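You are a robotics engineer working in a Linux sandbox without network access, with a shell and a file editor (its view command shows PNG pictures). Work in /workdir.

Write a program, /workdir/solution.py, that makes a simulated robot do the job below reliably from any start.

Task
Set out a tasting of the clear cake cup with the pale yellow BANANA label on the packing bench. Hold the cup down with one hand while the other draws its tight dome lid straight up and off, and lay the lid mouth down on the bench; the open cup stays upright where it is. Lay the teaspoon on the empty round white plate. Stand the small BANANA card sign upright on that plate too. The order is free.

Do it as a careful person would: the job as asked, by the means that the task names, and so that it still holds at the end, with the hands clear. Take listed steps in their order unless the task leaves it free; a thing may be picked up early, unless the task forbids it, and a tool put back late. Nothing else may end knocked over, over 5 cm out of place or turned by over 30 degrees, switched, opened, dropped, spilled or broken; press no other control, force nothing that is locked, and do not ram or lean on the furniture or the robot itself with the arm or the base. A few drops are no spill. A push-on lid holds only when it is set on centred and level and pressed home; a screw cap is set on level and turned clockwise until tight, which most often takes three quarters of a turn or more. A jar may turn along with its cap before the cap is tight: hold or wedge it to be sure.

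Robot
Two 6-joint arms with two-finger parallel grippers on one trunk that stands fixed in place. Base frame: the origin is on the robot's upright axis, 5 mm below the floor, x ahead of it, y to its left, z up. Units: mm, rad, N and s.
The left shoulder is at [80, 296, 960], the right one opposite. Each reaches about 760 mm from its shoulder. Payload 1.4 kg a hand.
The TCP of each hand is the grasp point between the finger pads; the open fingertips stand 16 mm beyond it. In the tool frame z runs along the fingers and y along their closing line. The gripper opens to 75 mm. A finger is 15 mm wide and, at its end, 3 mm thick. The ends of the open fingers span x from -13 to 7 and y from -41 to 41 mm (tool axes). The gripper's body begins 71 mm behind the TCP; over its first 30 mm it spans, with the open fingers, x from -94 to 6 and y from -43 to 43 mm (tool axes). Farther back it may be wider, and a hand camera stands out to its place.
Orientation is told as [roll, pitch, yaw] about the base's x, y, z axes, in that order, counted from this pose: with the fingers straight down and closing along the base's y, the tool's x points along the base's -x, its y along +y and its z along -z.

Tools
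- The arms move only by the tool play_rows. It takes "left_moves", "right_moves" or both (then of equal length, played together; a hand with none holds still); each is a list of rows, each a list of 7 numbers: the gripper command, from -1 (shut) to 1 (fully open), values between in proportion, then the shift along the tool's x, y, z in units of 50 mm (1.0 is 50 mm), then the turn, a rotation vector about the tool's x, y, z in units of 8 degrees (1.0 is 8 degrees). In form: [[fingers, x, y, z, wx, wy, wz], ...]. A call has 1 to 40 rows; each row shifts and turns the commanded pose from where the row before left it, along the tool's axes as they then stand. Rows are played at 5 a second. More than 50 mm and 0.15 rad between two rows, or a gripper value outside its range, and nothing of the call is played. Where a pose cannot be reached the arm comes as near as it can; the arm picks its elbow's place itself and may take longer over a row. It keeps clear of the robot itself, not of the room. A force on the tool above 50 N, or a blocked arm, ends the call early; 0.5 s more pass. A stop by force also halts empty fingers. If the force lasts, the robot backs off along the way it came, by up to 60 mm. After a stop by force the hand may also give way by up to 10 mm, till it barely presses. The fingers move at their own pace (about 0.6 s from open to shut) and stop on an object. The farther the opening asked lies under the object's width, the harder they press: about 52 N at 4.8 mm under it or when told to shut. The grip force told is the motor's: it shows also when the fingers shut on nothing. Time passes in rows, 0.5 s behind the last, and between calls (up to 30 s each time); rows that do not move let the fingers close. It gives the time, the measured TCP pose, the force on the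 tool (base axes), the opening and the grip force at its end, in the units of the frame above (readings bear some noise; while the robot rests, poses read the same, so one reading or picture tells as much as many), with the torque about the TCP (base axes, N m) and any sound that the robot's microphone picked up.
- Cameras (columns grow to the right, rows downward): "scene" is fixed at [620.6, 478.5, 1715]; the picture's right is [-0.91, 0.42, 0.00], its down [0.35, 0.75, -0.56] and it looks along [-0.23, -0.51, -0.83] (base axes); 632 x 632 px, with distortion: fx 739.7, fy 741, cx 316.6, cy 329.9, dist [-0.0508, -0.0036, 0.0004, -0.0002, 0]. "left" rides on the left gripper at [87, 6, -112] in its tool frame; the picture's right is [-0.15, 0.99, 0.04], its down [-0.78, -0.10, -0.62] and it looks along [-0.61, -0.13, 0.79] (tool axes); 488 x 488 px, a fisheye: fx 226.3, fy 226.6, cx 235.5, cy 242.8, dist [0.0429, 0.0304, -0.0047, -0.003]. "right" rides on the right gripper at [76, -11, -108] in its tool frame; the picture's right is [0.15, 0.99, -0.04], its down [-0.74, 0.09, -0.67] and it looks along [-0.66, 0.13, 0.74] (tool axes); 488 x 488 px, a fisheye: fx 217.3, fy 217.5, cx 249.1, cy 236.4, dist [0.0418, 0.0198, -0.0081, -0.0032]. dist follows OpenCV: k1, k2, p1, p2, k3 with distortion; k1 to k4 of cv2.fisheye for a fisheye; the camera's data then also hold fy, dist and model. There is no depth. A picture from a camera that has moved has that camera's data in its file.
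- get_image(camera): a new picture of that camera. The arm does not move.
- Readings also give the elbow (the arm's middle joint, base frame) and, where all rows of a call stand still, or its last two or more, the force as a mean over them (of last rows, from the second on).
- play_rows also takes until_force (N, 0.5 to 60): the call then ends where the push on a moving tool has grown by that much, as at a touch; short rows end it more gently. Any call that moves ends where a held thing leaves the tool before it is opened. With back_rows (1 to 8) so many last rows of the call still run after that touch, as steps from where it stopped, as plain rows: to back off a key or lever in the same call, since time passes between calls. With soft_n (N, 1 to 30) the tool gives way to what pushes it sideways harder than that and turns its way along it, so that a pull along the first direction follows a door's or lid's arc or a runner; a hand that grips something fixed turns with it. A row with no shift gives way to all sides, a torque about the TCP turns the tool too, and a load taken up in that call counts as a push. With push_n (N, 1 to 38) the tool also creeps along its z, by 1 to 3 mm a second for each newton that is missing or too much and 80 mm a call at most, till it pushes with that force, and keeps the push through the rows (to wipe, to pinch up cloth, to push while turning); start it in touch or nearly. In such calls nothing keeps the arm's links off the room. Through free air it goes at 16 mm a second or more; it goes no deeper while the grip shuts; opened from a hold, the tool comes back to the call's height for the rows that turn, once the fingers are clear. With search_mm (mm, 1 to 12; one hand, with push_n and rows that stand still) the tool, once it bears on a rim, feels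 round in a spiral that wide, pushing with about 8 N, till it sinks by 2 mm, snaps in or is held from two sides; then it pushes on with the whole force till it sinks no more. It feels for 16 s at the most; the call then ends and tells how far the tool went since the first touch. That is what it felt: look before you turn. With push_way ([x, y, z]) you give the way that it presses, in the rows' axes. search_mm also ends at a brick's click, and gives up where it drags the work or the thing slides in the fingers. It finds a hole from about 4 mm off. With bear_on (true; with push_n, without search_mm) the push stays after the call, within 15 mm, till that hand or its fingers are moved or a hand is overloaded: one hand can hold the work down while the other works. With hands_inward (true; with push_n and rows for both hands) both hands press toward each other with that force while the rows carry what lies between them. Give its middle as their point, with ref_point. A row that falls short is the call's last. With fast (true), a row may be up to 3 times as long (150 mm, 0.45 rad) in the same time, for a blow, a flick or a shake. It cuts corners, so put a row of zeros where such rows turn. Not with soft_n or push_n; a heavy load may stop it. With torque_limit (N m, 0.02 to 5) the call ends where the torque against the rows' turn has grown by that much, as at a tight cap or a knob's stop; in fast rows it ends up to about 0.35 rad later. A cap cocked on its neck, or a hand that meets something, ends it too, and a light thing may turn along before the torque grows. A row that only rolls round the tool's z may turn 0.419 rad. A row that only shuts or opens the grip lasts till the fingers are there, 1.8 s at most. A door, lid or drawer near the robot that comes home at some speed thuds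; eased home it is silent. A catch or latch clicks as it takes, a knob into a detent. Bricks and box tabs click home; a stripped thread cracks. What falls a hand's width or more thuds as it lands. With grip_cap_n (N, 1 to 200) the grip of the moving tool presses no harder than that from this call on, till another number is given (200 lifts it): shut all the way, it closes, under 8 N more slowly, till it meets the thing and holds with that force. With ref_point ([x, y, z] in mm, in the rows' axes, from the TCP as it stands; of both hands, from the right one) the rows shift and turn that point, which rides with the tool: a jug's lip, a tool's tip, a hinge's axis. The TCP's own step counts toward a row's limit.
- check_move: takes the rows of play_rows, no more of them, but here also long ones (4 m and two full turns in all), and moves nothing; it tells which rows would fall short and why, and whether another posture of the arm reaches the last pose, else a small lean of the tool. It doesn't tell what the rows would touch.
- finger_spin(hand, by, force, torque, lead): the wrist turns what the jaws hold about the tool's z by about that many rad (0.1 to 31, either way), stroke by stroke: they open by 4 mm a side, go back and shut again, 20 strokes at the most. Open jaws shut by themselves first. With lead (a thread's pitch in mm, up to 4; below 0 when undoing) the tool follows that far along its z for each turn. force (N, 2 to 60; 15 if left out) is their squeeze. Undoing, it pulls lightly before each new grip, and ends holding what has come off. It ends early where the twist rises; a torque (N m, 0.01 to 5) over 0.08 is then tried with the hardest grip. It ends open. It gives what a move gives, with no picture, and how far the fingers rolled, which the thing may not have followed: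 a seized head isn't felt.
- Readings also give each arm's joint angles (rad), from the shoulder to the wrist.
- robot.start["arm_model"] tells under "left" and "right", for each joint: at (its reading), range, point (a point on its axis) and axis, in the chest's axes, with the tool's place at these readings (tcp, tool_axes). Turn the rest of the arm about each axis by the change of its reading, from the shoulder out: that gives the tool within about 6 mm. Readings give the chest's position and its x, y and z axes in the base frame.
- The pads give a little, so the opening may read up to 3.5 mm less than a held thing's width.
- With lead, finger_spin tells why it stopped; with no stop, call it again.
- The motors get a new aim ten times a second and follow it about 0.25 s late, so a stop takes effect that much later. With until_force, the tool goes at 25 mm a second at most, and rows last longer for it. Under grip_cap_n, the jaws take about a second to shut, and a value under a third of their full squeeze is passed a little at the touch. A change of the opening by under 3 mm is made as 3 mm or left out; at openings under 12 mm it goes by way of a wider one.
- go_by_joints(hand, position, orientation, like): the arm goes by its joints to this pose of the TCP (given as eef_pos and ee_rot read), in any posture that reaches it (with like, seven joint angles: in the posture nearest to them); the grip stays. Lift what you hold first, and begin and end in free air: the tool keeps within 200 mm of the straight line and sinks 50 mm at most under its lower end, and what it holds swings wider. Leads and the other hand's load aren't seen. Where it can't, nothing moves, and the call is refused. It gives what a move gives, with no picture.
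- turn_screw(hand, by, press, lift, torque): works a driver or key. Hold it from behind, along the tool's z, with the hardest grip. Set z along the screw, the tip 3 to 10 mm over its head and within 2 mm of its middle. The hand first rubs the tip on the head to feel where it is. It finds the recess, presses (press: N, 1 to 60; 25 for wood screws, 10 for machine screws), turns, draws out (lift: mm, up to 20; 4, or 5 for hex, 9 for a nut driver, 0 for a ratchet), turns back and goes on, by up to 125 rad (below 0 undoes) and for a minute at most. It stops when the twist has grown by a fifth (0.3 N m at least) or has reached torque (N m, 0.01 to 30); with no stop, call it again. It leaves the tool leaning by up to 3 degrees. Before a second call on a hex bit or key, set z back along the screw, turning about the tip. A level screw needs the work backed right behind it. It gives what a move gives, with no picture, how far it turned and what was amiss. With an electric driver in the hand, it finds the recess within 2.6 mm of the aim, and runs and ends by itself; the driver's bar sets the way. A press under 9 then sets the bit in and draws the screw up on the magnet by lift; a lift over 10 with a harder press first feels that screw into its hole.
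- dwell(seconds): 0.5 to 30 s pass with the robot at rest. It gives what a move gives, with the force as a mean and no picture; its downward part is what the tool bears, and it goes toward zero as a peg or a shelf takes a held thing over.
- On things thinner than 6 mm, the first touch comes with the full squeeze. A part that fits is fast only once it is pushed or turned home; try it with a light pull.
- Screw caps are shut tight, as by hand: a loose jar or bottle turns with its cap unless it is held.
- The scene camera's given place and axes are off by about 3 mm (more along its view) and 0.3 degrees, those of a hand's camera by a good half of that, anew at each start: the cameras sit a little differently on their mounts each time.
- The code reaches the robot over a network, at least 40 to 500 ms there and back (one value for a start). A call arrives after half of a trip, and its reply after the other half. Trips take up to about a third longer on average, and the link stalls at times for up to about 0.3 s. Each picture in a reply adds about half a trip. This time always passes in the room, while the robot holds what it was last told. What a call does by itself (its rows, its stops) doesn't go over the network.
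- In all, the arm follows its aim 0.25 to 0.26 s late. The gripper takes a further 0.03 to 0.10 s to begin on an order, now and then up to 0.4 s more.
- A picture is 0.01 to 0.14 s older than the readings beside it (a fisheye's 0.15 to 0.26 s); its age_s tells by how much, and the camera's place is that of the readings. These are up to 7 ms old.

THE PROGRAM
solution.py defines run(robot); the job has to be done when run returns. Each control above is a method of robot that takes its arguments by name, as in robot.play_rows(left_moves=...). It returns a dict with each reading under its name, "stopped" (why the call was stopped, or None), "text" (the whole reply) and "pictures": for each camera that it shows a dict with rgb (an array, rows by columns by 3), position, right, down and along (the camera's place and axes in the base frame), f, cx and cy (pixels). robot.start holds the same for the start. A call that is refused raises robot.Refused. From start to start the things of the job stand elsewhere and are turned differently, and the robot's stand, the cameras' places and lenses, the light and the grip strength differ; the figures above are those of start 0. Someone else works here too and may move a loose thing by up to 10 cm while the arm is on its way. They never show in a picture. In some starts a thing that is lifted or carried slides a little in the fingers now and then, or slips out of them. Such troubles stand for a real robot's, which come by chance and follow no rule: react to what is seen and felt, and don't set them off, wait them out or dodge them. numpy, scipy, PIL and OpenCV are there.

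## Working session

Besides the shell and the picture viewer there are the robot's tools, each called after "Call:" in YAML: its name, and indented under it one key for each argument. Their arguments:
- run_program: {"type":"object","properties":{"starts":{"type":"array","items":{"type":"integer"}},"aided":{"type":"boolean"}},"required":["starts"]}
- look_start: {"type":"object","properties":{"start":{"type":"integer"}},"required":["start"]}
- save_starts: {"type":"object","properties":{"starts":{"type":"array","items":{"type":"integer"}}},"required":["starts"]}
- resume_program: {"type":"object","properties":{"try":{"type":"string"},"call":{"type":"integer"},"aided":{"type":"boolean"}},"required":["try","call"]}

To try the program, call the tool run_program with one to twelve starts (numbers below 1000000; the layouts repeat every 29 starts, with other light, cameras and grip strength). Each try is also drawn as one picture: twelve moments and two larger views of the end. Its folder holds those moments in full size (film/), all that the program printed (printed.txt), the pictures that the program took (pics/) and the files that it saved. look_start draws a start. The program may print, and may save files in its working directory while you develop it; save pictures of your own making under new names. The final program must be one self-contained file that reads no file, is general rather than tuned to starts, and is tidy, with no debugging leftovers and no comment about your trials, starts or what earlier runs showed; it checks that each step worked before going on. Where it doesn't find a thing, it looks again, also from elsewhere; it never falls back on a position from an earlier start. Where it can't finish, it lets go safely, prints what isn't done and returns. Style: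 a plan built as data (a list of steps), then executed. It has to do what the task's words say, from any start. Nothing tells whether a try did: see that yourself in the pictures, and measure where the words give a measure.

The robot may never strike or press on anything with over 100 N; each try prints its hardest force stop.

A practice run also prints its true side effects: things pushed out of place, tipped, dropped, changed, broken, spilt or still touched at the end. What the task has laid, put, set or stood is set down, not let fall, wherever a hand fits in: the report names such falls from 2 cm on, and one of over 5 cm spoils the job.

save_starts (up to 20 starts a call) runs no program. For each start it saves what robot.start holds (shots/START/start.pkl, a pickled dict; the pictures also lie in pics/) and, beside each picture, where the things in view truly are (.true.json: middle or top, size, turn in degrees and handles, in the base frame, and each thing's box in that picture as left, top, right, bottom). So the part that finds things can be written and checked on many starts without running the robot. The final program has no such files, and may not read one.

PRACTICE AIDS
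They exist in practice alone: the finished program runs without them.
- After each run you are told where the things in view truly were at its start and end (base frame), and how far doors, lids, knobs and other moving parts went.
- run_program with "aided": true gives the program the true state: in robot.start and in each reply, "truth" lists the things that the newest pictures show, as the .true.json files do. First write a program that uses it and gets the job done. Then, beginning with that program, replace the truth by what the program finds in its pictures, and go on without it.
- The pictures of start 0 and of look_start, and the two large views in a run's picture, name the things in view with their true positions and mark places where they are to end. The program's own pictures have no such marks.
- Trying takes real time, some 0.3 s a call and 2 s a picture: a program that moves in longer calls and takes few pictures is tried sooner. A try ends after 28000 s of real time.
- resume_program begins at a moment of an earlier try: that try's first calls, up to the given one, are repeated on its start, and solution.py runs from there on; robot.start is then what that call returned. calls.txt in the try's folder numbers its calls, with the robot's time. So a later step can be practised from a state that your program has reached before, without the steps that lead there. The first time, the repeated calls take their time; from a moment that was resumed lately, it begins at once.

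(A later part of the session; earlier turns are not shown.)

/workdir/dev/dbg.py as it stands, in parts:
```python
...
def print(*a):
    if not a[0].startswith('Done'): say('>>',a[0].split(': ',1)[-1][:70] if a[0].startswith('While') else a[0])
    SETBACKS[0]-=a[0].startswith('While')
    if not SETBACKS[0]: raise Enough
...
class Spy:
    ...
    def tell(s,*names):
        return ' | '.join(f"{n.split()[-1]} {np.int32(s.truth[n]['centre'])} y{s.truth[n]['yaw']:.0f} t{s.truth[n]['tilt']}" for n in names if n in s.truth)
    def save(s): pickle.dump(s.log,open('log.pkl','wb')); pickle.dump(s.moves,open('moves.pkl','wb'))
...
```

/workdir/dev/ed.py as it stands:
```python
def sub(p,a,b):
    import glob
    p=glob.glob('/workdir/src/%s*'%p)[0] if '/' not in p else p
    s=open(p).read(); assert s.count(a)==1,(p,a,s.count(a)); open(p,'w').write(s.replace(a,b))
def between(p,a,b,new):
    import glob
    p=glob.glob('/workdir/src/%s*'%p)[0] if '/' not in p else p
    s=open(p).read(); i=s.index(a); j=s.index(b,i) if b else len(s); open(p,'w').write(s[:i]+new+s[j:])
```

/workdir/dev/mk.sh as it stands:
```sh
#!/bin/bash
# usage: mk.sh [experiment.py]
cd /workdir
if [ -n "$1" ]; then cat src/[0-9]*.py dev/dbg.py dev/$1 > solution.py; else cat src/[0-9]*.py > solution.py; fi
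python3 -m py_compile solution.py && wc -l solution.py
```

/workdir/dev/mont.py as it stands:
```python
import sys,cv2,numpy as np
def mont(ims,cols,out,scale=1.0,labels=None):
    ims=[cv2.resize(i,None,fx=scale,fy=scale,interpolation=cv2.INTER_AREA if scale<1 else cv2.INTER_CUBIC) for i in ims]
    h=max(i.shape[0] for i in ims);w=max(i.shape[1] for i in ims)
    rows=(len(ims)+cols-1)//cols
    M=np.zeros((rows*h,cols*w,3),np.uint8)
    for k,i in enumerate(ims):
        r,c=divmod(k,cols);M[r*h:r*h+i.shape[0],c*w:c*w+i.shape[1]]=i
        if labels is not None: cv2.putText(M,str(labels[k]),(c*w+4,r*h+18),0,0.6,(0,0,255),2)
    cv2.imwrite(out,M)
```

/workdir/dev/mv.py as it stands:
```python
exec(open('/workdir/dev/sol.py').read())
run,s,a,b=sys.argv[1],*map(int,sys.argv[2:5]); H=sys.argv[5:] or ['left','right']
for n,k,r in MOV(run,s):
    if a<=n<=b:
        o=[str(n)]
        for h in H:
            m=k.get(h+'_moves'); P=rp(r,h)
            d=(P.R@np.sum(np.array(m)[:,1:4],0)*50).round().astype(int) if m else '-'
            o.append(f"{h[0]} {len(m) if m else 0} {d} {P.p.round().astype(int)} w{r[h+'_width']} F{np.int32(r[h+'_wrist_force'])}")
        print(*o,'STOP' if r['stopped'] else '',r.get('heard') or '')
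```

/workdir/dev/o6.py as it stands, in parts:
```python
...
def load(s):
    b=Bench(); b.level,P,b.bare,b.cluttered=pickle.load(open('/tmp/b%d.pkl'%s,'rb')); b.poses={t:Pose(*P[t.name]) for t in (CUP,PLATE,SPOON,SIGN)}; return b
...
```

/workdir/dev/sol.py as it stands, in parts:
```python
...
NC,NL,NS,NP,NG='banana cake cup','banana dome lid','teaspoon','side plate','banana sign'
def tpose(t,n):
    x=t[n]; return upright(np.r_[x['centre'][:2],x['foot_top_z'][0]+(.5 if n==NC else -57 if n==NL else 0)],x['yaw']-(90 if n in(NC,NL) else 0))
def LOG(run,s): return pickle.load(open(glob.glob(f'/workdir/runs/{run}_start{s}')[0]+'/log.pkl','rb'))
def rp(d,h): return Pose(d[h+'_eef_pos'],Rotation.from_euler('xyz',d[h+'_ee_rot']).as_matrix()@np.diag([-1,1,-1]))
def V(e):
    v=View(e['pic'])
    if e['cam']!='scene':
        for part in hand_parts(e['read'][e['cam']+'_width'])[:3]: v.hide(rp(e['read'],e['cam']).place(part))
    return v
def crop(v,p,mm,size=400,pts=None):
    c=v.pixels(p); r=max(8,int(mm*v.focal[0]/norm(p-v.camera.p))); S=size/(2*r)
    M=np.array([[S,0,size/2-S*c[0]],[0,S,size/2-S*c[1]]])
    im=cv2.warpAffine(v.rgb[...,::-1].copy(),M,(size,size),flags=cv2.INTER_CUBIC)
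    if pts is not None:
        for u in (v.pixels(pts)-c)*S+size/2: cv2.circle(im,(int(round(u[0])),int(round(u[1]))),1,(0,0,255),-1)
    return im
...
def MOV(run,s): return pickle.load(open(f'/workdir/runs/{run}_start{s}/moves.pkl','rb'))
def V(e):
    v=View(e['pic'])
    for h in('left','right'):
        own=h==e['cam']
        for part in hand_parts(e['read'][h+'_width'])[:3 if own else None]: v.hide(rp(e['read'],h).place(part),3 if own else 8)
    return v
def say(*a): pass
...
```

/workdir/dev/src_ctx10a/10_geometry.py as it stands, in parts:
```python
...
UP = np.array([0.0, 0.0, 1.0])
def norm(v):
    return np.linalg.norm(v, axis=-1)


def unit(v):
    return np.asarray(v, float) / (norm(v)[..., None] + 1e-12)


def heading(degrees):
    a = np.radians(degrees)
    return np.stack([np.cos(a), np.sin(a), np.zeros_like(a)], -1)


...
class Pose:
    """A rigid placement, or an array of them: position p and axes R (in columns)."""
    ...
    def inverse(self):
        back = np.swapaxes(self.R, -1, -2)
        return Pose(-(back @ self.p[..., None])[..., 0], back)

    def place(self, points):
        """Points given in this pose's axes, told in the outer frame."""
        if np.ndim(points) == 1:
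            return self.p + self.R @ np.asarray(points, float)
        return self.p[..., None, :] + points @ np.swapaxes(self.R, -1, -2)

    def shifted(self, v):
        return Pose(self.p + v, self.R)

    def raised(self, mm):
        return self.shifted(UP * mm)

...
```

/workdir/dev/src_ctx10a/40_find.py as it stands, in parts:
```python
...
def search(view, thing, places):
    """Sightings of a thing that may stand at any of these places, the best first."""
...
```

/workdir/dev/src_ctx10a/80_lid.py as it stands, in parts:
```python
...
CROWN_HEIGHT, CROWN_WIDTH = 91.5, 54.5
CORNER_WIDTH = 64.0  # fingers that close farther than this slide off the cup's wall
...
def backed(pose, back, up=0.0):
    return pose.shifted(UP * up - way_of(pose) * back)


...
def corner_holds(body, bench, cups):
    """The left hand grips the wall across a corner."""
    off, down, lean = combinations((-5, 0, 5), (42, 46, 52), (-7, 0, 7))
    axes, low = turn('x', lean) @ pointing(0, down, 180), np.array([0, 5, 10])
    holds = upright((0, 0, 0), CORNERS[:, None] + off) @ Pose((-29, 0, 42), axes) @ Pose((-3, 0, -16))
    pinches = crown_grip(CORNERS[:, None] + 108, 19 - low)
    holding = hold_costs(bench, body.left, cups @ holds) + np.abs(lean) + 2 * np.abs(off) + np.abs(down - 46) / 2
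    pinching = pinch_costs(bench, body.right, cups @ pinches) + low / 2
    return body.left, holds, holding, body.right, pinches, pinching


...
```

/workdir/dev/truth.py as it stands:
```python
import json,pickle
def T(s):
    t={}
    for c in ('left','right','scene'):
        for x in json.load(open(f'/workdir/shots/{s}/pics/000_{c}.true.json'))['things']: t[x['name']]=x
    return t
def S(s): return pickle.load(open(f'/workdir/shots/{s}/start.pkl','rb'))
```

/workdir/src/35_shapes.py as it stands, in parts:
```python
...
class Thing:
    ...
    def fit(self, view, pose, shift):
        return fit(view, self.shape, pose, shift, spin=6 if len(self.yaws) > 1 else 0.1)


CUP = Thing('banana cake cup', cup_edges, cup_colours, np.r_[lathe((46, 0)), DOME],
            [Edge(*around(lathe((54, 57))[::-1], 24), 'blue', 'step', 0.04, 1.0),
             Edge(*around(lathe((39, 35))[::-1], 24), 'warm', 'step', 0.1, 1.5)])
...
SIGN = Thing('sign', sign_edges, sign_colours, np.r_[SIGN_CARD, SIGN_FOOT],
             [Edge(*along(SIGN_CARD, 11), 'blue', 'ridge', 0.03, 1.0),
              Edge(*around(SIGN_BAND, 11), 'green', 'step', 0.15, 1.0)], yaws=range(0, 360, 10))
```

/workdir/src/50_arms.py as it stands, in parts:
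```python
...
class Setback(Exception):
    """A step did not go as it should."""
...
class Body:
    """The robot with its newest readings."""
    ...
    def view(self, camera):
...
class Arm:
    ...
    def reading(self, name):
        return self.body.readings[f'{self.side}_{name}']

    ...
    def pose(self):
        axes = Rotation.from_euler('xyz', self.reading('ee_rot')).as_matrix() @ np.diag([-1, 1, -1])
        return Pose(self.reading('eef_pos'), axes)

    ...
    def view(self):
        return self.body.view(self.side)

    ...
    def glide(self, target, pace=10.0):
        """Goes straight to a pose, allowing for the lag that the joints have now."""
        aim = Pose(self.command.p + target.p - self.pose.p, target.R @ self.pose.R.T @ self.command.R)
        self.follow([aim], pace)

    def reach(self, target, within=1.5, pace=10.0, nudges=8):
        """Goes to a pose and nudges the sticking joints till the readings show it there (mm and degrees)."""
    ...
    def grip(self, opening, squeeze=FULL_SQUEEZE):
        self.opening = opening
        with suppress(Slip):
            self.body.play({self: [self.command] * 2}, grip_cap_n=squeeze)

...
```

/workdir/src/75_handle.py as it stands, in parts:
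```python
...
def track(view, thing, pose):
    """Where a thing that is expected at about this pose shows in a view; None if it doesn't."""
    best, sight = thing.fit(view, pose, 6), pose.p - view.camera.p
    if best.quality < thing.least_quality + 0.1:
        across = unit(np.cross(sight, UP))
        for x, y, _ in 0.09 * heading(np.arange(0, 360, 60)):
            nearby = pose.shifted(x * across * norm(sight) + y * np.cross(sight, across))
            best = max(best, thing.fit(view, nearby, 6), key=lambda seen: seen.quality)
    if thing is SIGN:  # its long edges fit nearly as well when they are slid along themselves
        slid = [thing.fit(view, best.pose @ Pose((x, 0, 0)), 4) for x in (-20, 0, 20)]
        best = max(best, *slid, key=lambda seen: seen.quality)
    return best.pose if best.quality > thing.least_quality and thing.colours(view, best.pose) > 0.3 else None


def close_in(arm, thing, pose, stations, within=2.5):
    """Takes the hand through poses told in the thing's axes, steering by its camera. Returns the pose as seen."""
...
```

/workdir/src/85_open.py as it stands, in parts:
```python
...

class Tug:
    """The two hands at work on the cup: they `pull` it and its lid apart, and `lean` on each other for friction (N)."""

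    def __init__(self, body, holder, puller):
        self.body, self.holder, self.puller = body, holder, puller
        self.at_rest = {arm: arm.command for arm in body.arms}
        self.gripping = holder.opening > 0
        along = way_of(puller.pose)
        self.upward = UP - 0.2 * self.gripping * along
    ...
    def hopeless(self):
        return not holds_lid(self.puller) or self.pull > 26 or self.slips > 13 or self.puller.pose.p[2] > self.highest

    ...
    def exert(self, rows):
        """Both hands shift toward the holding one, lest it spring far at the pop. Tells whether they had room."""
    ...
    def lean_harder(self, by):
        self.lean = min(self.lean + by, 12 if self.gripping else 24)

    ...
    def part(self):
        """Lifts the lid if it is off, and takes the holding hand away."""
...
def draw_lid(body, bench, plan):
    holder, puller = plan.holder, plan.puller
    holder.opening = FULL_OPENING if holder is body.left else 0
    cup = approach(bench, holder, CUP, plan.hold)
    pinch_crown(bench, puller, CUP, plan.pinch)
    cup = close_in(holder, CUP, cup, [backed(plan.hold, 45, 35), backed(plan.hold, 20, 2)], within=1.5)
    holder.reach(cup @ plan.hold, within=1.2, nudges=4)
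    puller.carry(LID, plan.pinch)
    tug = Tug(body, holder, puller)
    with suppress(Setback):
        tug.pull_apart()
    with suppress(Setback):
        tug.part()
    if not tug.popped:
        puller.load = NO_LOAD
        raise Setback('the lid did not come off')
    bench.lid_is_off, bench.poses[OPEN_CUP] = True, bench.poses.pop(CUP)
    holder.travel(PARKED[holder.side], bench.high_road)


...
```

```bash
cd /workdir && cat > dev/q9.py <<'EOF'
exec(open('/workdir/dev/sol.py').read())
import re,os
for d in sorted(glob.glob('/workdir/runs/0[45]*_start*')):
    m=re.search(r'(\d+)_start(\d+)$',d)
    if not m or int(m[1])<45 or not os.path.exists(d+'/moves.pkl') or not os.path.exists(d+'/dbg.txt'): continue
    run,s=m[1],int(m[2]); T=open(d+'/dbg.txt').read().split('\n'); M=MOV(run,s); L=LOG(run,s)
    for i,l in enumerate(T):
        if l.startswith('open'):
            n0,h=int(l.split()[1]),l.split()[2]
            end=[x for x in T[i+1:] if x.startswith('   end') or x.startswith('open')]
            if not end or end[0].startswith('open'): continue
            k=[j for j,(n,kw,r) in enumerate(M) if n>n0 and 'left_moves' in kw and 'right_moves' in kw][0]
            e=[e for e in L if e['n']<M[k][0] and e['cam']==h and 'tracks' in e][-1]; P=Pose(*e['tracks'][-1][2])
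            tip=P.inverse().place(rp(M[k-1][2],h).place((3 if h=='left' else -3,0,16)))
            j=[j for j,(n,kw,r) in enumerate(M) if n>e['n']][0]; t1=P.inverse().place(rp(M[j][2],h).place((3 if h=='left' else -3,0,16)))
            w=end[0].split()
            print(h[0],run,s,'r%.0f z%.0f (z%.0f)'%(norm(tip[:2]),tip[2],t1[2]),'L%.0f'%float(w[1]),w[2],'pop' if 'pop' in end[0] else 'NO',end=' | ' )
            print()
EOF
python3 dev/q9.py | sort | tr -d '\n'
```

```text
l 045 100 r30 z40 (z39) L3 5.5 pop | l 045 102 r29 z40 (z41) L6 4.0 NO | l 045 102 r30 z41 (z41) L4 7.5 pop | l 045 104 r32 z36 (z36) L3 9.0 pop | l 045 105 r29 z44 (z43) L3 2.5 pop | l 046 106 r29 z40 (z46) L12 9.5 NO | l 046 108 r30 z40 (z40) L3 5.5 pop | l 046 109 r30 z42 (z45) L5 7.0 pop | l 046 110 r30 z41 (z43) L5 7.5 pop | l 046 113 r28 z42 (z44) L3 4.0 pop | l 046 114 r31 z38 (z35) L3 5.0 pop | l 046 115 r30 z41 (z41) L3 3.5 pop | l 046 116 r29 z40 (z40) L3 5.5 pop | l 051 118 r30 z40 (z43) L3 6.5 pop | l 051 122 r30 z42 (z42) L3 4.5 pop | l 051 138 r30 z39 (z41) L5 8.5 pop | l 051 140 r30 z42 (z42) L3 8.5 pop | l 051 23 r29 z39 (z40) L15 10.5 NO | l 051 23 r29 z42 (z43) L16 7.0 NO | l 051 23 r30 z41 (z41) L11 12.5 pop | l 051 7 r29 z40 (z41) L10 7.5 pop | l 052 106 r29 z41 (z38) L11 10.0 NO | l 052 106 r29 z41 (z46) L12 10.0 NO | l 052 106 r30 z40 (z38) L12 10.0 NO | l 052 120 r29 z37 (z36) L3 8.5 pop | l 052 121 r29 z40 (z41) L3 10.5 pop | l 052 123 r29 z43 (z44) L8 9.5 pop | l 052 124 r29 z41 (z37) L3 5.5 pop | l 052 23 r30 z43 (z44) L10 10.5 pop | l 052 7 r30 z42 (z43) L10 7.5 pop | l 053 126 r30 z40 (z39) L3 11.0/0 pop | l 053 127 r30 z42 (z41) L3 2.5/0 pop | l 053 128 r30 z37 (z34) L3 9.0/0 pop | l 053 129 r29 z41 (z41) L3 7.0/0 pop | l 053 131 r29 z41 (z45) L5 4.0/1 pop | l 053 133 r31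 z36 (z34) L3 5.5/0 pop | l 053 134 r29 z42 (z44) L3 5.5/0 pop | l 053 137 r28 z42 (z43) L3 6.5/0 pop | r 045 101 r49 z45 (z40) L12 9.5 pop | r 045 103 r59 z46 (z46) L10 7.5 pop | r 046 106 r47 z41 (z51) L18 11.5 NO | r 046 106 r48 z42 (z52) L15 10.0 NO | r 046 106 r48 z45 (z46) L16 9.0 NO | r 046 107 r48 z43 (z47) L8 5.0 pop | r 046 112 r48 z45 (z45) L12 8.5 pop | r 051 119 r47 z45 (z51) L16 13.5 pop | r 051 132 r50 z44 (z54) L14 11.0 pop | r 052 125 r48 z45 (z49) L10 7.0 pop | r 053 130 r48 z48 (z49) L10 7.5/0 pop | r 053 136 r49 z46 (z46) L10 6.5/0 pop | Traceback (most recent call last):
  File "/workdir/dev/q9.py", line 9, in <module>
    n0,h=int(l.split()[1]),l.split()[2]
         ~~~^^^^^^^^^^^^^^
ValueError: invalid literal for int() with base 10: '[610'
```

```bash
cd /workdir && cat > /tmp/e.py <<'EOF'
exec(open('/workdir/dev/ed.py').read())
sub('85','''    cup = close_in(holder, CUP, cup, [backed(plan.hold, 45, 35), backed(plan.hold, 20, 2)], within=1.5)
    holder.reach(cup @ plan.hold, within=1.2, nudges=4)
''','''    take_hold(holder, cup, plan.hold)
''')
sub('85','''class Tug:''','''def take_hold(arm, cup, hold):
    """The fingertips have to get under the lid's flange. They tend to rise on the way in, most on a stretched arm."""
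    cup = close_in(arm, CUP, cup, [backed(hold, 45, 35)], within=1.5)
    for dip in (0, 4, 8) if arm.opening else (5, 10, 15):
        cup = close_in(arm, CUP, cup, [backed(hold, 20, 2)], within=1.5)
        arm.glide(cup @ hold.raised(-dip))
        arm.reach(cup @ hold, within=1.2, nudges=4)
        if arm.pose.p[2] < (cup @ hold).p[2] + 5:
            return
        arm.glide(cup @ backed(hold, 30))
    raise Setback('the fingers find no hold on the cup')


class Tug:''')
sub('85','self.pull > 26','self.pull > 19')
between('75','    if best.quality < thing.least_quality + 0.1','    if thing is SIGN:','''    across = unit(np.cross(sight, UP))
    for aside, step in ((0.09, 60), (0.18, 36)):
        if best.quality < thing.least_quality + 0.1:
            for x, y, _ in aside * heading(np.arange(0, 360, step)):
                nearby = pose.shifted(x * across * norm(sight) + y * np.cross(sight, across))
                best = max(best, thing.fit(view, nearby, 6), key=lambda seen: seen.quality)
''')
EOF
python3 /tmp/e.py; ls runs/058_start208/pics/*.png | xargs -n1 basename | tr '\n' ' '; python3 dev/mv.py 059 208 90 128 | cut -c1-130
```

```text
000_left.png 000_right.png 000_scene.png 006_scene.png 008_left.png 012_right.png 017_right.png 029_right.png 046_right.png 048_right.png 067_scene.png 069_left.png 073_right.png 080_right.png 084_left.png 090_right.png 094_right.png 108_left.png 114_left.png 167_scene.png 169_left.png 172_right.png 177_left.png 182_scene.png 184_left.png 187_right.png 191_left.png 196_scene.png 198_left.png 201_right.png 208_right.png 218_right.png 225_right.png 242_scene.png 244_left.png 247_right.png 90 l 5 [ 12 -25 -35] [543 259 962] w75.0 F[1 1 1] r 0 - [ 563  199 1006] w54.1 F[0 0 2]  
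91 l 1 [-2  1 -3] [541 260 958] w75.0 F[2 0 2] r 0 - [ 563  199 1006] w54.1 F[0 0 1]  
93 l 3 [  9 -18  -3] [548 244 952] w75.0 F[2 1 1] r 0 - [ 563  198 1006] w54.1 F[ 0 -1  1]  
94 l 1 [ 2 -1  3] [548 243 952] w75.0 F[-4  0 -1] r 0 - [ 563  198 1006] w54.1 F[-1  0  1]  
95 l 1 [ 2 -1  3] [549 243 951] w75.0 F[-7  1 -1] r 0 - [ 563  198 1006] w54.1 F[0 0 2]  
96 l 1 [ 1 -1  3] [549 242 952] w75.0 F[-3  2  0] r 0 - [ 563  199 1006] w54.1 F[1 1 1]  
97 l 1 [1 0 3] [549 242 952] w75.0 F[-4  1 -1] r 0 - [ 564  198 1006] w54.1 F[0 0 2]  
98 l 6 [ 1 -2  2] [550 242 952] w75.0 F[-3  1  0] r 6 [-20  20   0] [ 561  201 1006] w54.1 F[3 0 2]  
99 l 2 [0 0 0] [550 242 952] w71.7 F[-1  3  0] r 0 - [ 562  200 1006] w54.1 F[4 0 2]  
100 l 2 [0 0 0] [550 242 952] w71.7 F[0 3 0] r 2 [0 0 0] [ 562  200 1006] w54.1 F[4 0 2]  
101 l 2 [ 0  1 -1] [550 242 951] w71.7 F[-3  2  0] r 2 [0 1 6] [ 562  200 1006] w54.1 F[ 0 -2  0]  
102 l 2 [ 0  1 -1] [550 242 951] w71.7 F[-4  1  0] r 2 [0 1 6] [ 562  200 1007] w54.1 F[2 0 2]  
103 l 2 [ 0  1 -1] [550 242 951] w71.7 F[-4  1  0] r 2 [0 1 6] [ 562  200 1007] w54.1 F[3 0 0]  
104 l 2 [ 0  1 -1] [550 242 951] w71.7 F[-1  3  0] r 2 [0 1 6] [ 562  200 1007] w54.1 F[ 1 -1  0]  
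105 l 2 [ 0  1 -1] [550 242 951] w71.7 F[-2  2  1] r 2 [0 1 6] [ 562  200 1007] w54.1 F[4 0 0]  
106 l 2 [ 0  1 -1] [550 242 951] w71.7 F[-6  0  0] r 2 [0 1 6] [ 562  200 1008] w54.1 F[3 0 0]  
107 l 2 [ 0  1 -1] [550 242 951] w71.7 F[-4  2  0] r 2 [0 1 6] [ 562  200 1008] w54.1 F[ 5  1 -1]  
108 l 2 [ 0  1 -1] [550 243 951] w71.7 F[-5  0  0] r 2 [0 1 6] [ 562  200 1008] w54.1 F[ 0 -5 -4]  
109 l 2 [ 0  1 -1] [550 242 951] w71.5 F[-5  1  1] r 2 [0 1 6] [ 562  200 1009] w54.1 F[ 3  0 -3]  
110 l 2 [ 0  1 -1] [550 242 951] w71.5 F[0 3 2] r 2 [0 1 6] [ 562  200 1009] w54.1 F[ 5  1 -2]  
111 l 2 [ 0  1 -1] [549 245 949] w66.9 F[0 0 0] r 2 [0 1 6] [ 565  197 1007] w54.1 F[-1  0  0] STOP 
112 l 2 [0 0 0] [549 246 949] w63.0 F[-1  0 -1] r 0 - [ 566  196 1007] w54.1 F[0 0 0]  
113 l 3 [ 8 -4  0] [550 245 948] w63.2 F[-1  2  1] r 3 [-30  36  39] [ 564  199 1010] w54.1 F[ 5  0 -1]  
114 l 2 [0 0 0] [550 245 948] w63.2 F[-1  3  1] r 0 - [ 564  199 1010] w54.1 F[ 7  0 -1]  
115 l 2 [ 1 -2  3] [550 245 948] w63.4 F[0 4 2] r 2 [-11  12  -1] [ 563  200 1010] w54.1 F[ 9  1 -1]  
116 l 2 [0 0 0] [550 245 948] w63.4 F[0 4 2] r 2 [-3  5  6] [ 563  200 1010] w54.1 F[ 3 -6 -6]  
117 l 2 [0 0 0] [550 245 948] w63.4 F[1 4 2] r 2 [-3  5  6] [ 562  200 1011] w54.1 F[ 7 -3 -3]  
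118 l 2 [0 0 0] [550 245 948] w63.4 F[0 4 3] r 2 [-3  5  6] [ 562  201 1011] w54.1 F[ 4 -5 -5]  
119 l 2 [0 0 0] [550 245 948] w63.4 F[0 5 3] r 2 [-3  5  6] [ 562  201 1011] w54.1 F[ 9 -2 -4]  
120 l 2 [0 0 0] [549 246 948] w63.5 F[0 5 2] r 2 [-3  5  6] [ 560  202 1012] w54.1 F[ 9 -2 -3]  
121 l 2 [0 0 0] [549 246 948] w63.7 F[-1  5  2] r 2 [-3  5  6] [ 560  203 1012] w54.1 F[ 4 -8 -7]  
122 l 2 [0 0 0] [549 246 948] w63.7 F[-1  5  2] r 2 [-3  5  6] [ 560  204 1013] w54.1 F[11 -3 -5]  
123 l 2 [0 0 0] [548 247 947] w63.7 F[0 6 3] r 2 [-3  5  6] [ 558  204 1014] w54.1 F[15  0 -6]  
124 l 2 [0 0 0] [550 250 945] w62.9 F[-1  1  1] r 2 [-4  4  6] [ 530  236 1064] w44.8 F[ 3 -1 -2]  pop
125 l 12 [-7  8 10] [557 246 953] w62.9 F[1 1 0] r 12 [ 82 -72 -56] [ 506  254 1085] w47.7 F[4 5 2] STOP 
126 l 2 [0 0 0] [557 246 953] w74.9 F[1 0 0] r 0 - [ 507  254 1085] w47.7 F[1 1 0]  
127 l 9 [-35  60  71] [ 521  305 1012] w74.9 F[ 2  0 -2] r 0 - [ 506  254 1085] w47.7 F[1 1 0]  
```

View /workdir/runs/058_start208/film.png

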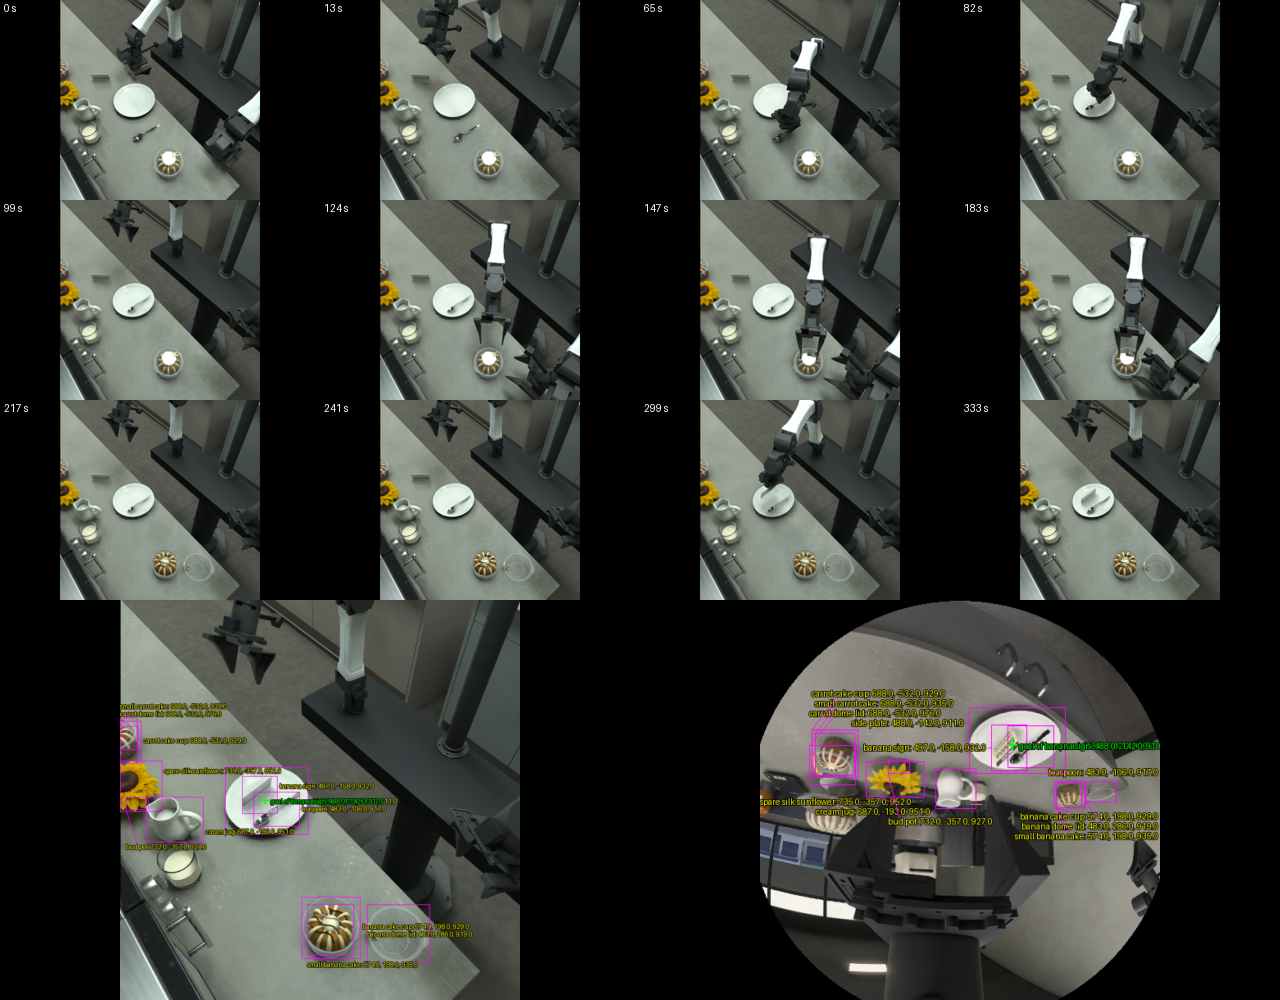

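```bash
cd /workdir && cat > dev/t1.py <<'EOF'

def pull_apart(self):
    o=[]
    self.exert(6); 
    def clasp():
        self.holder.grip(CORNER_WIDTH, 2*self.lean-1); self.holder.opening = max(self.holder.width - 3.5, CORNER_WIDTH); self.cl=self.lean
    clasp()
    while not self.popped and not self.hopeless:
        before = self.slippage
        room=self.exert(2)
        o.append('%.1f/%.1f:%.1f,%.0f,%.0f'%(self.pull,self.lean,self.holder.width,self.holder.reading('grip_force'),self.puller.pose.p[2]-self.highest+28))
        if self.popped: break
        if not room:
            self.lean_harder(-0.5); self.pull += 0.25; o.append('cr')
        elif self.slippage < before + 1.5 or self.pull < 2:
            if self.lean>=self.cl+0.89: clasp()
            self.pull += 0.5
            self.lean=min(max(self.lean,1.5+0.6*self.pull+1.5*self.slips),12)
        else:
            self.lean_harder(1.5); self.slips += 1; o.append('SLIP')
    say(*o); say('spring',(self.puller.pose.p-self.p0).round())
def run(robot):
    spy=Spy(robot); body=Body(spy); h,p=body.left,body.right; h.opening=75; p.opening=CROWN_WIDTH-8
    t=Tug(body,h,p); t.p0=p.pose.p
    with suppress(Setback): pull_apart(t)
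    t.part(); say(p.width,spy.tell(NL)); spy.save()
EOF
bash dev/mk.sh t1.py; python3 - <<'EOF'
exec(open('/workdir/dev/sol.py').read())
for run,s in (('059',208),('052',106),('052',23),('052',7),('052',123),('053',131)):
    M=MOV(run,s); print(run,s,[n-1 for n,k,r in M if 'left_moves' in k and 'right_moves' in k][0])
EOF
```

```text
1735 solution.py
059 208 97
052 106 116
052 23 108
052 7 84
052 123 97
053 131 118
```

Call:
resume_program:
  try: "059_start208"
  call: 97
  aided: true

```text
start 208: the program ran to its end; ended at 190 s after 29 calls; force stops 0; side effects: none; picture: runs/065_start208/film.png
truly, at the start (base frame, mm): banana cake cup middle [563.0, 204.0, 929.0], turned -98.0 degrees; teaspoon middle [539.0, 33.0, 908.0], turned -4.0 degrees; side plate middle [484.0, -140.0, 911.0], turned 91.0 degrees; banana sign middle [544.0, -360.0, 926.0], turned -40.0 degrees; small banana cake middle [563.0, 204.0, 935.0], turned -70.0 degrees; banana dome lid middle [563.0, 204.0, 976.0], turned -98.0 degrees; cream jug middle [687.0, -193.0, 951.0], turned 134.0 degrees; right bench cupboard door middle [415.0, -450.0, 511.0], turned to 0.0 degrees (shut 0.0, open 108.0); bud pot middle [732.0, -357.0, 927.0], turned 89.0 degrees; spare silk sunflower middle [735.0, -357.0, 952.0], turned 89.0 degrees; left bench cupboard door middle [423.0, 117.0, 511.0], turned to 0.0 degrees (shut 0.0, open 108.0); carrot cake cup middle [688.0, -532.0, 929.0], turned -41.0 degrees; small carrot cake middle [688.0, -532.0, 935.0], turned -114.0 degrees
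truly, at the end (base frame, mm): banana cake cup middle [571.0, 202.0, 929.0], turned -100.0 degrees; teaspoon middle [477.0, -109.0, 916.0], turned 6.0 degrees; side plate middle [484.0, -143.0, 911.0], turned 93.0 degrees; banana sign middle [544.0, -360.0, 926.0], turned -40.0 degrees; banana dome lid middle [560.0, 218.0, 975.0], turned -96.0 degrees; small banana cake middle [571.0, 202.0, 935.0], turned -71.0 degrees; microwave door middle [824.0, 233.0, 1042.0], turned to 0.0 degrees (shut 0.0, open 100.0); microwave power dial middle [793.0, 4.0, 1095.0], turned to 180.0 degrees (shut 0.0, open 180.0); microwave timer dial middle [793.0, 4.0, 998.0], turned to 0.0 degrees (shut 0.0, open 300.0); glass of glaze middle [733.0, -98.0, 943.0], turned 45.0 degrees
truly, parts that move: right bench cupboard door turns from 0 (shut) to 108 (open) degrees: 0 at the start, 0 to 0 on the way, 0 at the end; left bench cupboard door turns from 0 (shut) to 108 (open) degrees: 0 at the start, 0 to 0 on the way, 0 at the end; microwave door turns from 0 (shut) to 100 (open) degrees: 0 at the start, 0 to 0 on the way, 0 at the end; microwave power dial turns from 0 (shut) to 180 (open) degrees: 180 at the start, 180 to 180 on the way, 180 at the end; microwave timer dial turns from 0 (shut) to 300 (open) degrees: 0 at the start, 0 to 0 on the way, 0 at the end
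```

```bash
cd /workdir && cat $(ls -d runs/* | tail -1)/dbg.txt
```

```text
   ! 12 2 (left hand): the held thing left the tool; th None
   end 8.1 8.5/1 ] 62.9 44.6 pop 25
   ! 26 1 (right hand): the held thing left the tool; t None
  after cup [571 202 929] y-100 t0
47.7 lid [560 218 975] y-96 t7
```

```bash
cd /workdir && python3 - <<'EOF'
exec(open('/workdir/dev/sol.py').read())
M=MOV('065',208)
for n,k,r in M[:27]: print(n,'G%.0f'%k['grip_cap_n'] if 'grip_cap_n' in k else '',np.int32(r['left_eef_pos']),r['left_width'],r['left_grip_force'],np.int32(r['right_eef_pos']),np.degrees(r['right_joint angles'])[4:].round(),r['right_width'],r['stopped'] or '')
EOF
```

```text
1  [549 241 951] 75.0 0.1 [ 560  200 1005] [-10.  89.  -2.] 54.1 
2 G5 [549 242 951] 71.7 3.2 [ 561  200 1006] [-10.  89.  -2.] 54.1 
3  [549 242 951] 71.7 3.5 [ 561  200 1006] [-10.  89.  -2.] 54.1 
4  [549 242 951] 71.7 3.7 [ 562  200 1006] [-10.  89.  -2.] 54.1 
5  [549 242 951] 71.7 3.6 [ 562  200 1006] [-10.  89.  -2.] 54.1 
6  [549 242 951] 71.7 3.3 [ 562  200 1007] [-10.  89.  -2.] 54.1 
7  [549 242 951] 71.5 3.7 [ 562  200 1007] [-10.  89.  -2.] 54.1 
8  [549 242 951] 71.5 3.2 [ 562  199 1007] [-10.  89.  -2.] 54.1 
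9  [549 241 951] 71.5 2.9 [ 562  199 1008] [-9. 90. -2.] 54.1 
10  [549 241 951] 71.5 3.1 [ 561  199 1008] [-9. 90. -2.] 54.1 
11  [549 241 951] 71.5 3.0 [ 561  199 1009] [-9. 90. -2.] 54.1 
12 G7 [548 245 949] 62.9 0.0 [ 567  194 1007] [-9. 91. -2.] 54.1 stopped in row 2 (left hand): the held thing left the tool; the commanded pose is now the measured one
13  [548 246 947] 63.4 1.8 [ 563  199 1010] [-10.  90.  -2.] 54.1 
14  [548 246 947] 63.4 1.8 [ 561  200 1011] [-10.  90.  -2.] 54.1 
15 G10 [548 246 947] 63.4 1.8 [ 561  200 1010] [-10.  90.  -2.] 54.1 
16  [547 246 946] 63.4 3.0 [ 560  201 1011] [-10.  90.  -2.] 54.1 
17  [547 247 946] 63.5 2.6 [ 560  201 1011] [-10.  90.  -2.] 54.1 
18  [547 247 946] 63.5 2.6 [ 560  201 1012] [-10.  90.  -2.] 54.1 
19 G12 [547 247 946] 63.5 2.9 [ 560  202 1011] [-10.  90.  -2.] 54.1 
20  [546 248 945] 63.5 3.5 [ 559  203 1012] [-10.  90.  -2.] 54.1 
21  [546 248 945] 63.7 3.5 [ 559  203 1013] [-10.  90.  -2.] 54.1 
22  [546 248 945] 63.7 4.1 [ 558  204 1014] [-10.  90.  -2.] 53.9 
23 G14 [546 248 945] 63.7 3.3 [ 558  204 1014] [-10.  90.  -2.] 53.9 
24  [546 249 945] 63.7 3.6 [ 558  204 1014] [-10.  90.  -2.] 54.1 
25  [547 249 942] 62.9 0.2 [ 532  236 1072] [-15.  87.   0.] 44.6 stopped in row 2 (right hand): the arm was blocked; the commanded pose is now the measured one
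26  [547 249 942] 62.9 0.1 [ 532  236 1071] [-15.  87.   0.] 47.7 stopped in row 1 (right hand): the held thing left the tool; the commanded pose is now the measured one
27 G200 [547 250 942] 74.9 0.0 [ 532  236 1072] [-15.  87.   0.] 47.7 
```

```bash
cd /workdir && cat > dev/t2.py <<'EOF'

def run(robot):
    spy=Spy(robot); body=Body(spy); h,p=body.left,body.right; h.opening=75; p.opening=CROWN_WIDTH-8
    T=h.pose.raised(-9); h.glide(backed(T,5)); h.reach(T,within=1.2,nudges=4)
    for c in('scene','left','right'): body.view(c)
    t=Tug(body,h,p)
    with suppress(Setback): t.pull_apart()
    for c in('scene','left','right'): body.view(c)
    t.part(); say(p.width,spy.tell(NL)); spy.save()
EOF
cat > dev/v6.py <<'EOF'
exec(open('/workdir/dev/sol.py').read())
d=sorted(glob.glob('/workdir/runs/*'))[-1]; L=pickle.load(open(d+'/log.pkl','rb')); print(open(d+'/dbg.txt').read()[-1500:])
o=[];last=None
for n,k,r in pickle.load(open(d+'/moves.pkl','rb')):
    c=np.r_[r['left_eef_pos'],r['right_eef_pos'],2*r['left_width'],2*r['right_width']]
    if last is None or np.abs(c-last).max()>2.5: print(n,np.int32(r['left_eef_pos']),r['left_width'],r['left_grip_force'],np.int32(r['right_eef_pos']),r['right_width'],(r['stopped'] or '')[17:50]); last=c
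mont([crop(V(e),tpose(e['truth'],NC).p+80*UP,150,488) if e['cam']=='scene' else e['pic']['rgb'][...,::-1].copy() for e in L[:6]],3,'/workdir/dev/z.png')
EOF
bash dev/mk.sh t2.py
```

```text
1718 solution.py
```

Call:
resume_program:
  try: "059_start208"
  call: 97
  aided: true

```text
start 208: the program ran to its end; ended at 196 s after 38 calls; force stops 0; side effects: cup banana/cap is still touched; picture: runs/066_start208/film.png
truly, at the start (base frame, mm): banana cake cup middle [563.0, 204.0, 929.0], turned -98.0 degrees; teaspoon middle [539.0, 33.0, 908.0], turned -4.0 degrees; side plate middle [484.0, -140.0, 911.0], turned 91.0 degrees; banana sign middle [544.0, -360.0, 926.0], turned -40.0 degrees; small banana cake middle [563.0, 204.0, 935.0], turned -70.0 degrees; banana dome lid middle [563.0, 204.0, 976.0], turned -98.0 degrees; cream jug middle [687.0, -193.0, 951.0], turned 134.0 degrees; right bench cupboard door middle [415.0, -450.0, 511.0], turned to 0.0 degrees (shut 0.0, open 108.0); bud pot middle [732.0, -357.0, 927.0], turned 89.0 degrees; spare silk sunflower middle [735.0, -357.0, 952.0], turned 89.0 degrees; left bench cupboard door middle [423.0, 117.0, 511.0], turned to 0.0 degrees (shut 0.0, open 108.0); carrot cake cup middle [688.0, -532.0, 929.0], turned -41.0 degrees; small carrot cake middle [688.0, -532.0, 935.0], turned -114.0 degrees
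truly, at the end (base frame, mm): banana cake cup middle [567.0, 206.0, 929.0], turned -100.0 degrees; teaspoon middle [477.0, -109.0, 916.0], turned 6.0 degrees; side plate middle [484.0, -143.0, 911.0], turned 93.0 degrees; banana sign middle [544.0, -360.0, 926.0], turned -40.0 degrees; banana dome lid middle [560.0, 213.0, 1056.0], turned -97.0 degrees; small banana cake middle [566.0, 206.0, 935.0], turned -72.0 degrees; microwave door middle [824.0, 233.0, 1042.0], turned to 0.0 degrees (shut 0.0, open 100.0); microwave power dial middle [793.0, 4.0, 1095.0], turned to 180.0 degrees (shut 0.0, open 180.0); microwave timer dial middle [793.0, 4.0, 998.0], turned to 0.0 degrees (shut 0.0, open 300.0); glass of glaze middle [733.0, -98.0, 943.0], turned 45.0 degrees
truly, parts that move: right bench cupboard door turns from 0 (shut) to 108 (open) degrees: 0 at the start, 0 to 0 on the way, 0 at the end; left bench cupboard door turns from 0 (shut) to 108 (open) degrees: 0 at the start, 0 to 0 on the way, 0 at the end; microwave door turns from 0 (shut) to 100 (open) degrees: 0 at the start, 0 to 0 on the way, 0 at the end; microwave timer dial turns from 0 (shut) to 300 (open) degrees: 0 at the start, 0 to 0 on the way, 0 at the end; microwave power dial turns from 0 (shut) to 180 (open) degrees: 180 at the start, 180 to 180 on the way, 180 at the end; microwave turntable turns from 0 (shut) to 90 (open) degrees: 0 at the start, 0 to 0 on the way, 0 at the end
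```

```bash
cd /workdir && python3 dev/v6.py
```

```text
   ! 14 2 (left hand): the held thing left the tool; th None
   end 11.8 8.0/2 ] 63.7 54.2 pop 34
  after cup [567 206 929] y-100 t0
54.2 lid [ 560  213 1056] y-97 t2

1 [550 242 949] 75.0 0.1 [ 564  197 1005] 54.1 
3 [550 242 943] 75.0 0.0 [ 564  197 1005] 54.1 
9 [550 241 942] 75.0 0.1 [ 561  200 1006] 54.1 
10 [549 241 941] 71.5 3.6 [ 561  200 1006] 54.1 
14 [548 244 940] 67.5 0.0 [ 564  197 1007] 54.1 (left hand): the held thing left 
15 [547 245 937] 67.7 0.7 [ 561  201 1008] 54.1 
16 [546 246 936] 64.2 2.2 [ 561  201 1008] 54.1 
20 [544 248 934] 64.2 1.8 [ 557  204 1009] 54.1 
23 [542 249 934] 64.3 3.3 [ 555  207 1010] 54.1 
27 [540 251 932] 64.6 4.1 [ 551  210 1011] 54.1 
31 [545 252 936] 63.7 0.0 [ 508  255 1060] 54.2 (left hand): the held thing left 
35 [542 253 935] 63.7 0.0 [ 558  204 1086] 54.2 
36 [542 253 935] 74.7 0.1 [ 558  204 1087] 54.2 
37 [511 316 990] 74.7 0.0 [ 558  204 1087] 54.2 
```

View /workdir/dev/z.png

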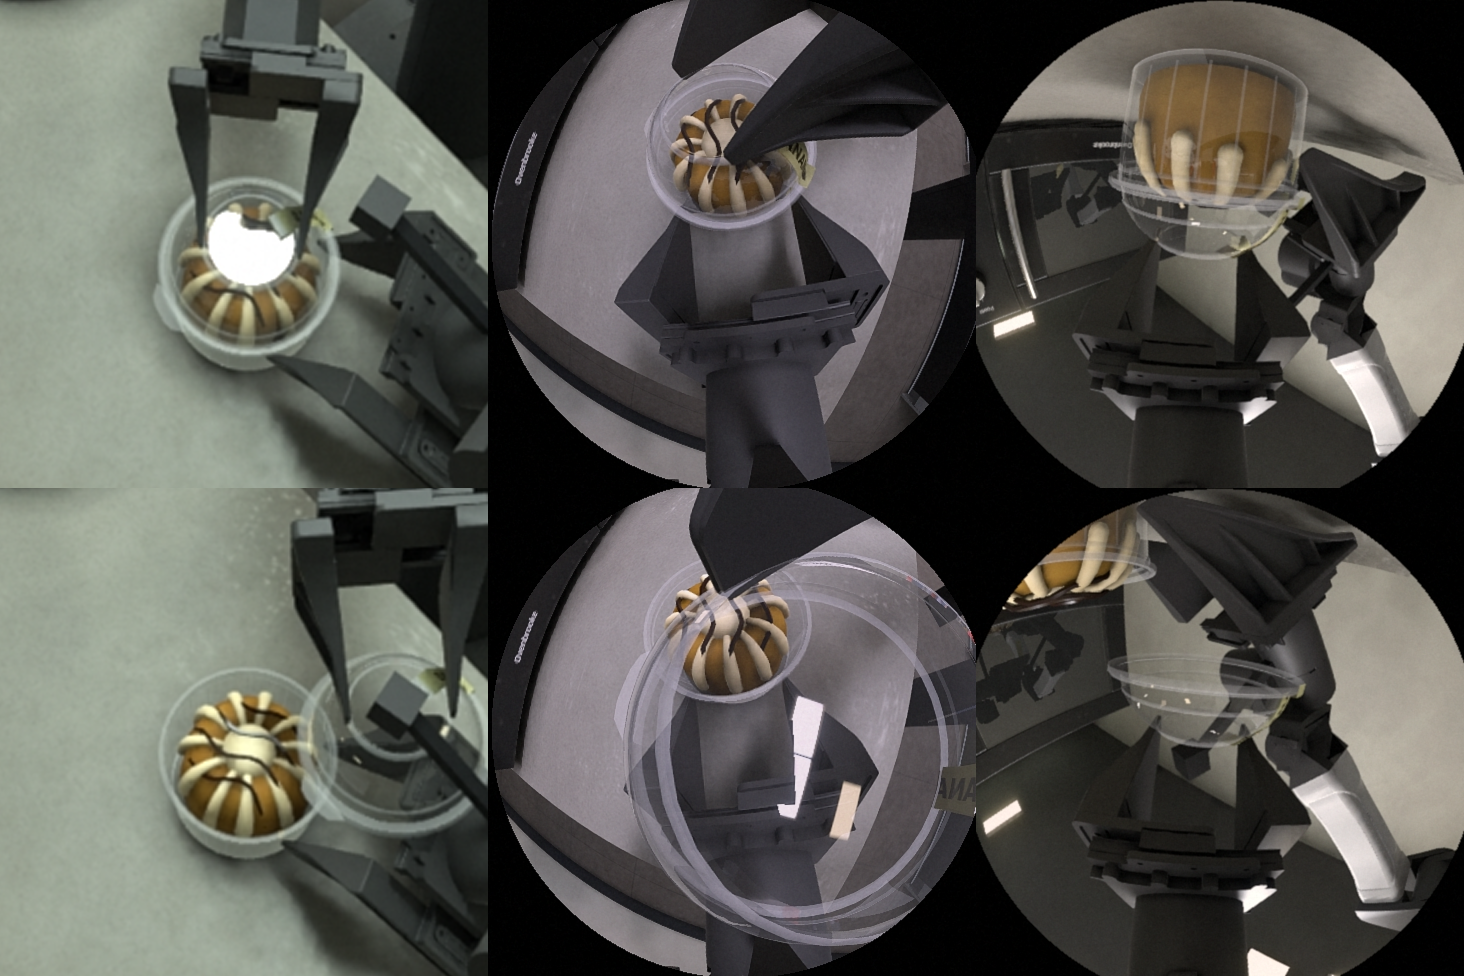

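```bash
cd /workdir && grep -h "^open.*left" runs/05[1237]_*/dbg.txt | awk '{print $9}' | tr '\n' ' '; cat > /tmp/e.py <<'EOF'
exec(open('/workdir/dev/ed.py').read())
sub('80','(42, 46, 52)','(44, 47, 52)')
sub('80','(-29, 0, 42)','(-28.5, 0, 35)')
sub('80','down - 46','down - 47')
EOF
python3 /tmp/e.py; bash dev/mk.sh none.py
```

```text
-64/46 -61/46 -78/46 -64/46 -53/46 -56/46 -55/46 -77/46 -64/46 -66/46 -73/46 -68/46 -65/46 -78/46 -69/46 -53/46 -80/46 -82/46 -80/46 -79/46 -58/46 -64/46 -84/46 -57/46 -83/46 -84/46 -53/46 -73/46 -86/46 -61/46 -81/46 1710 solution.py
```

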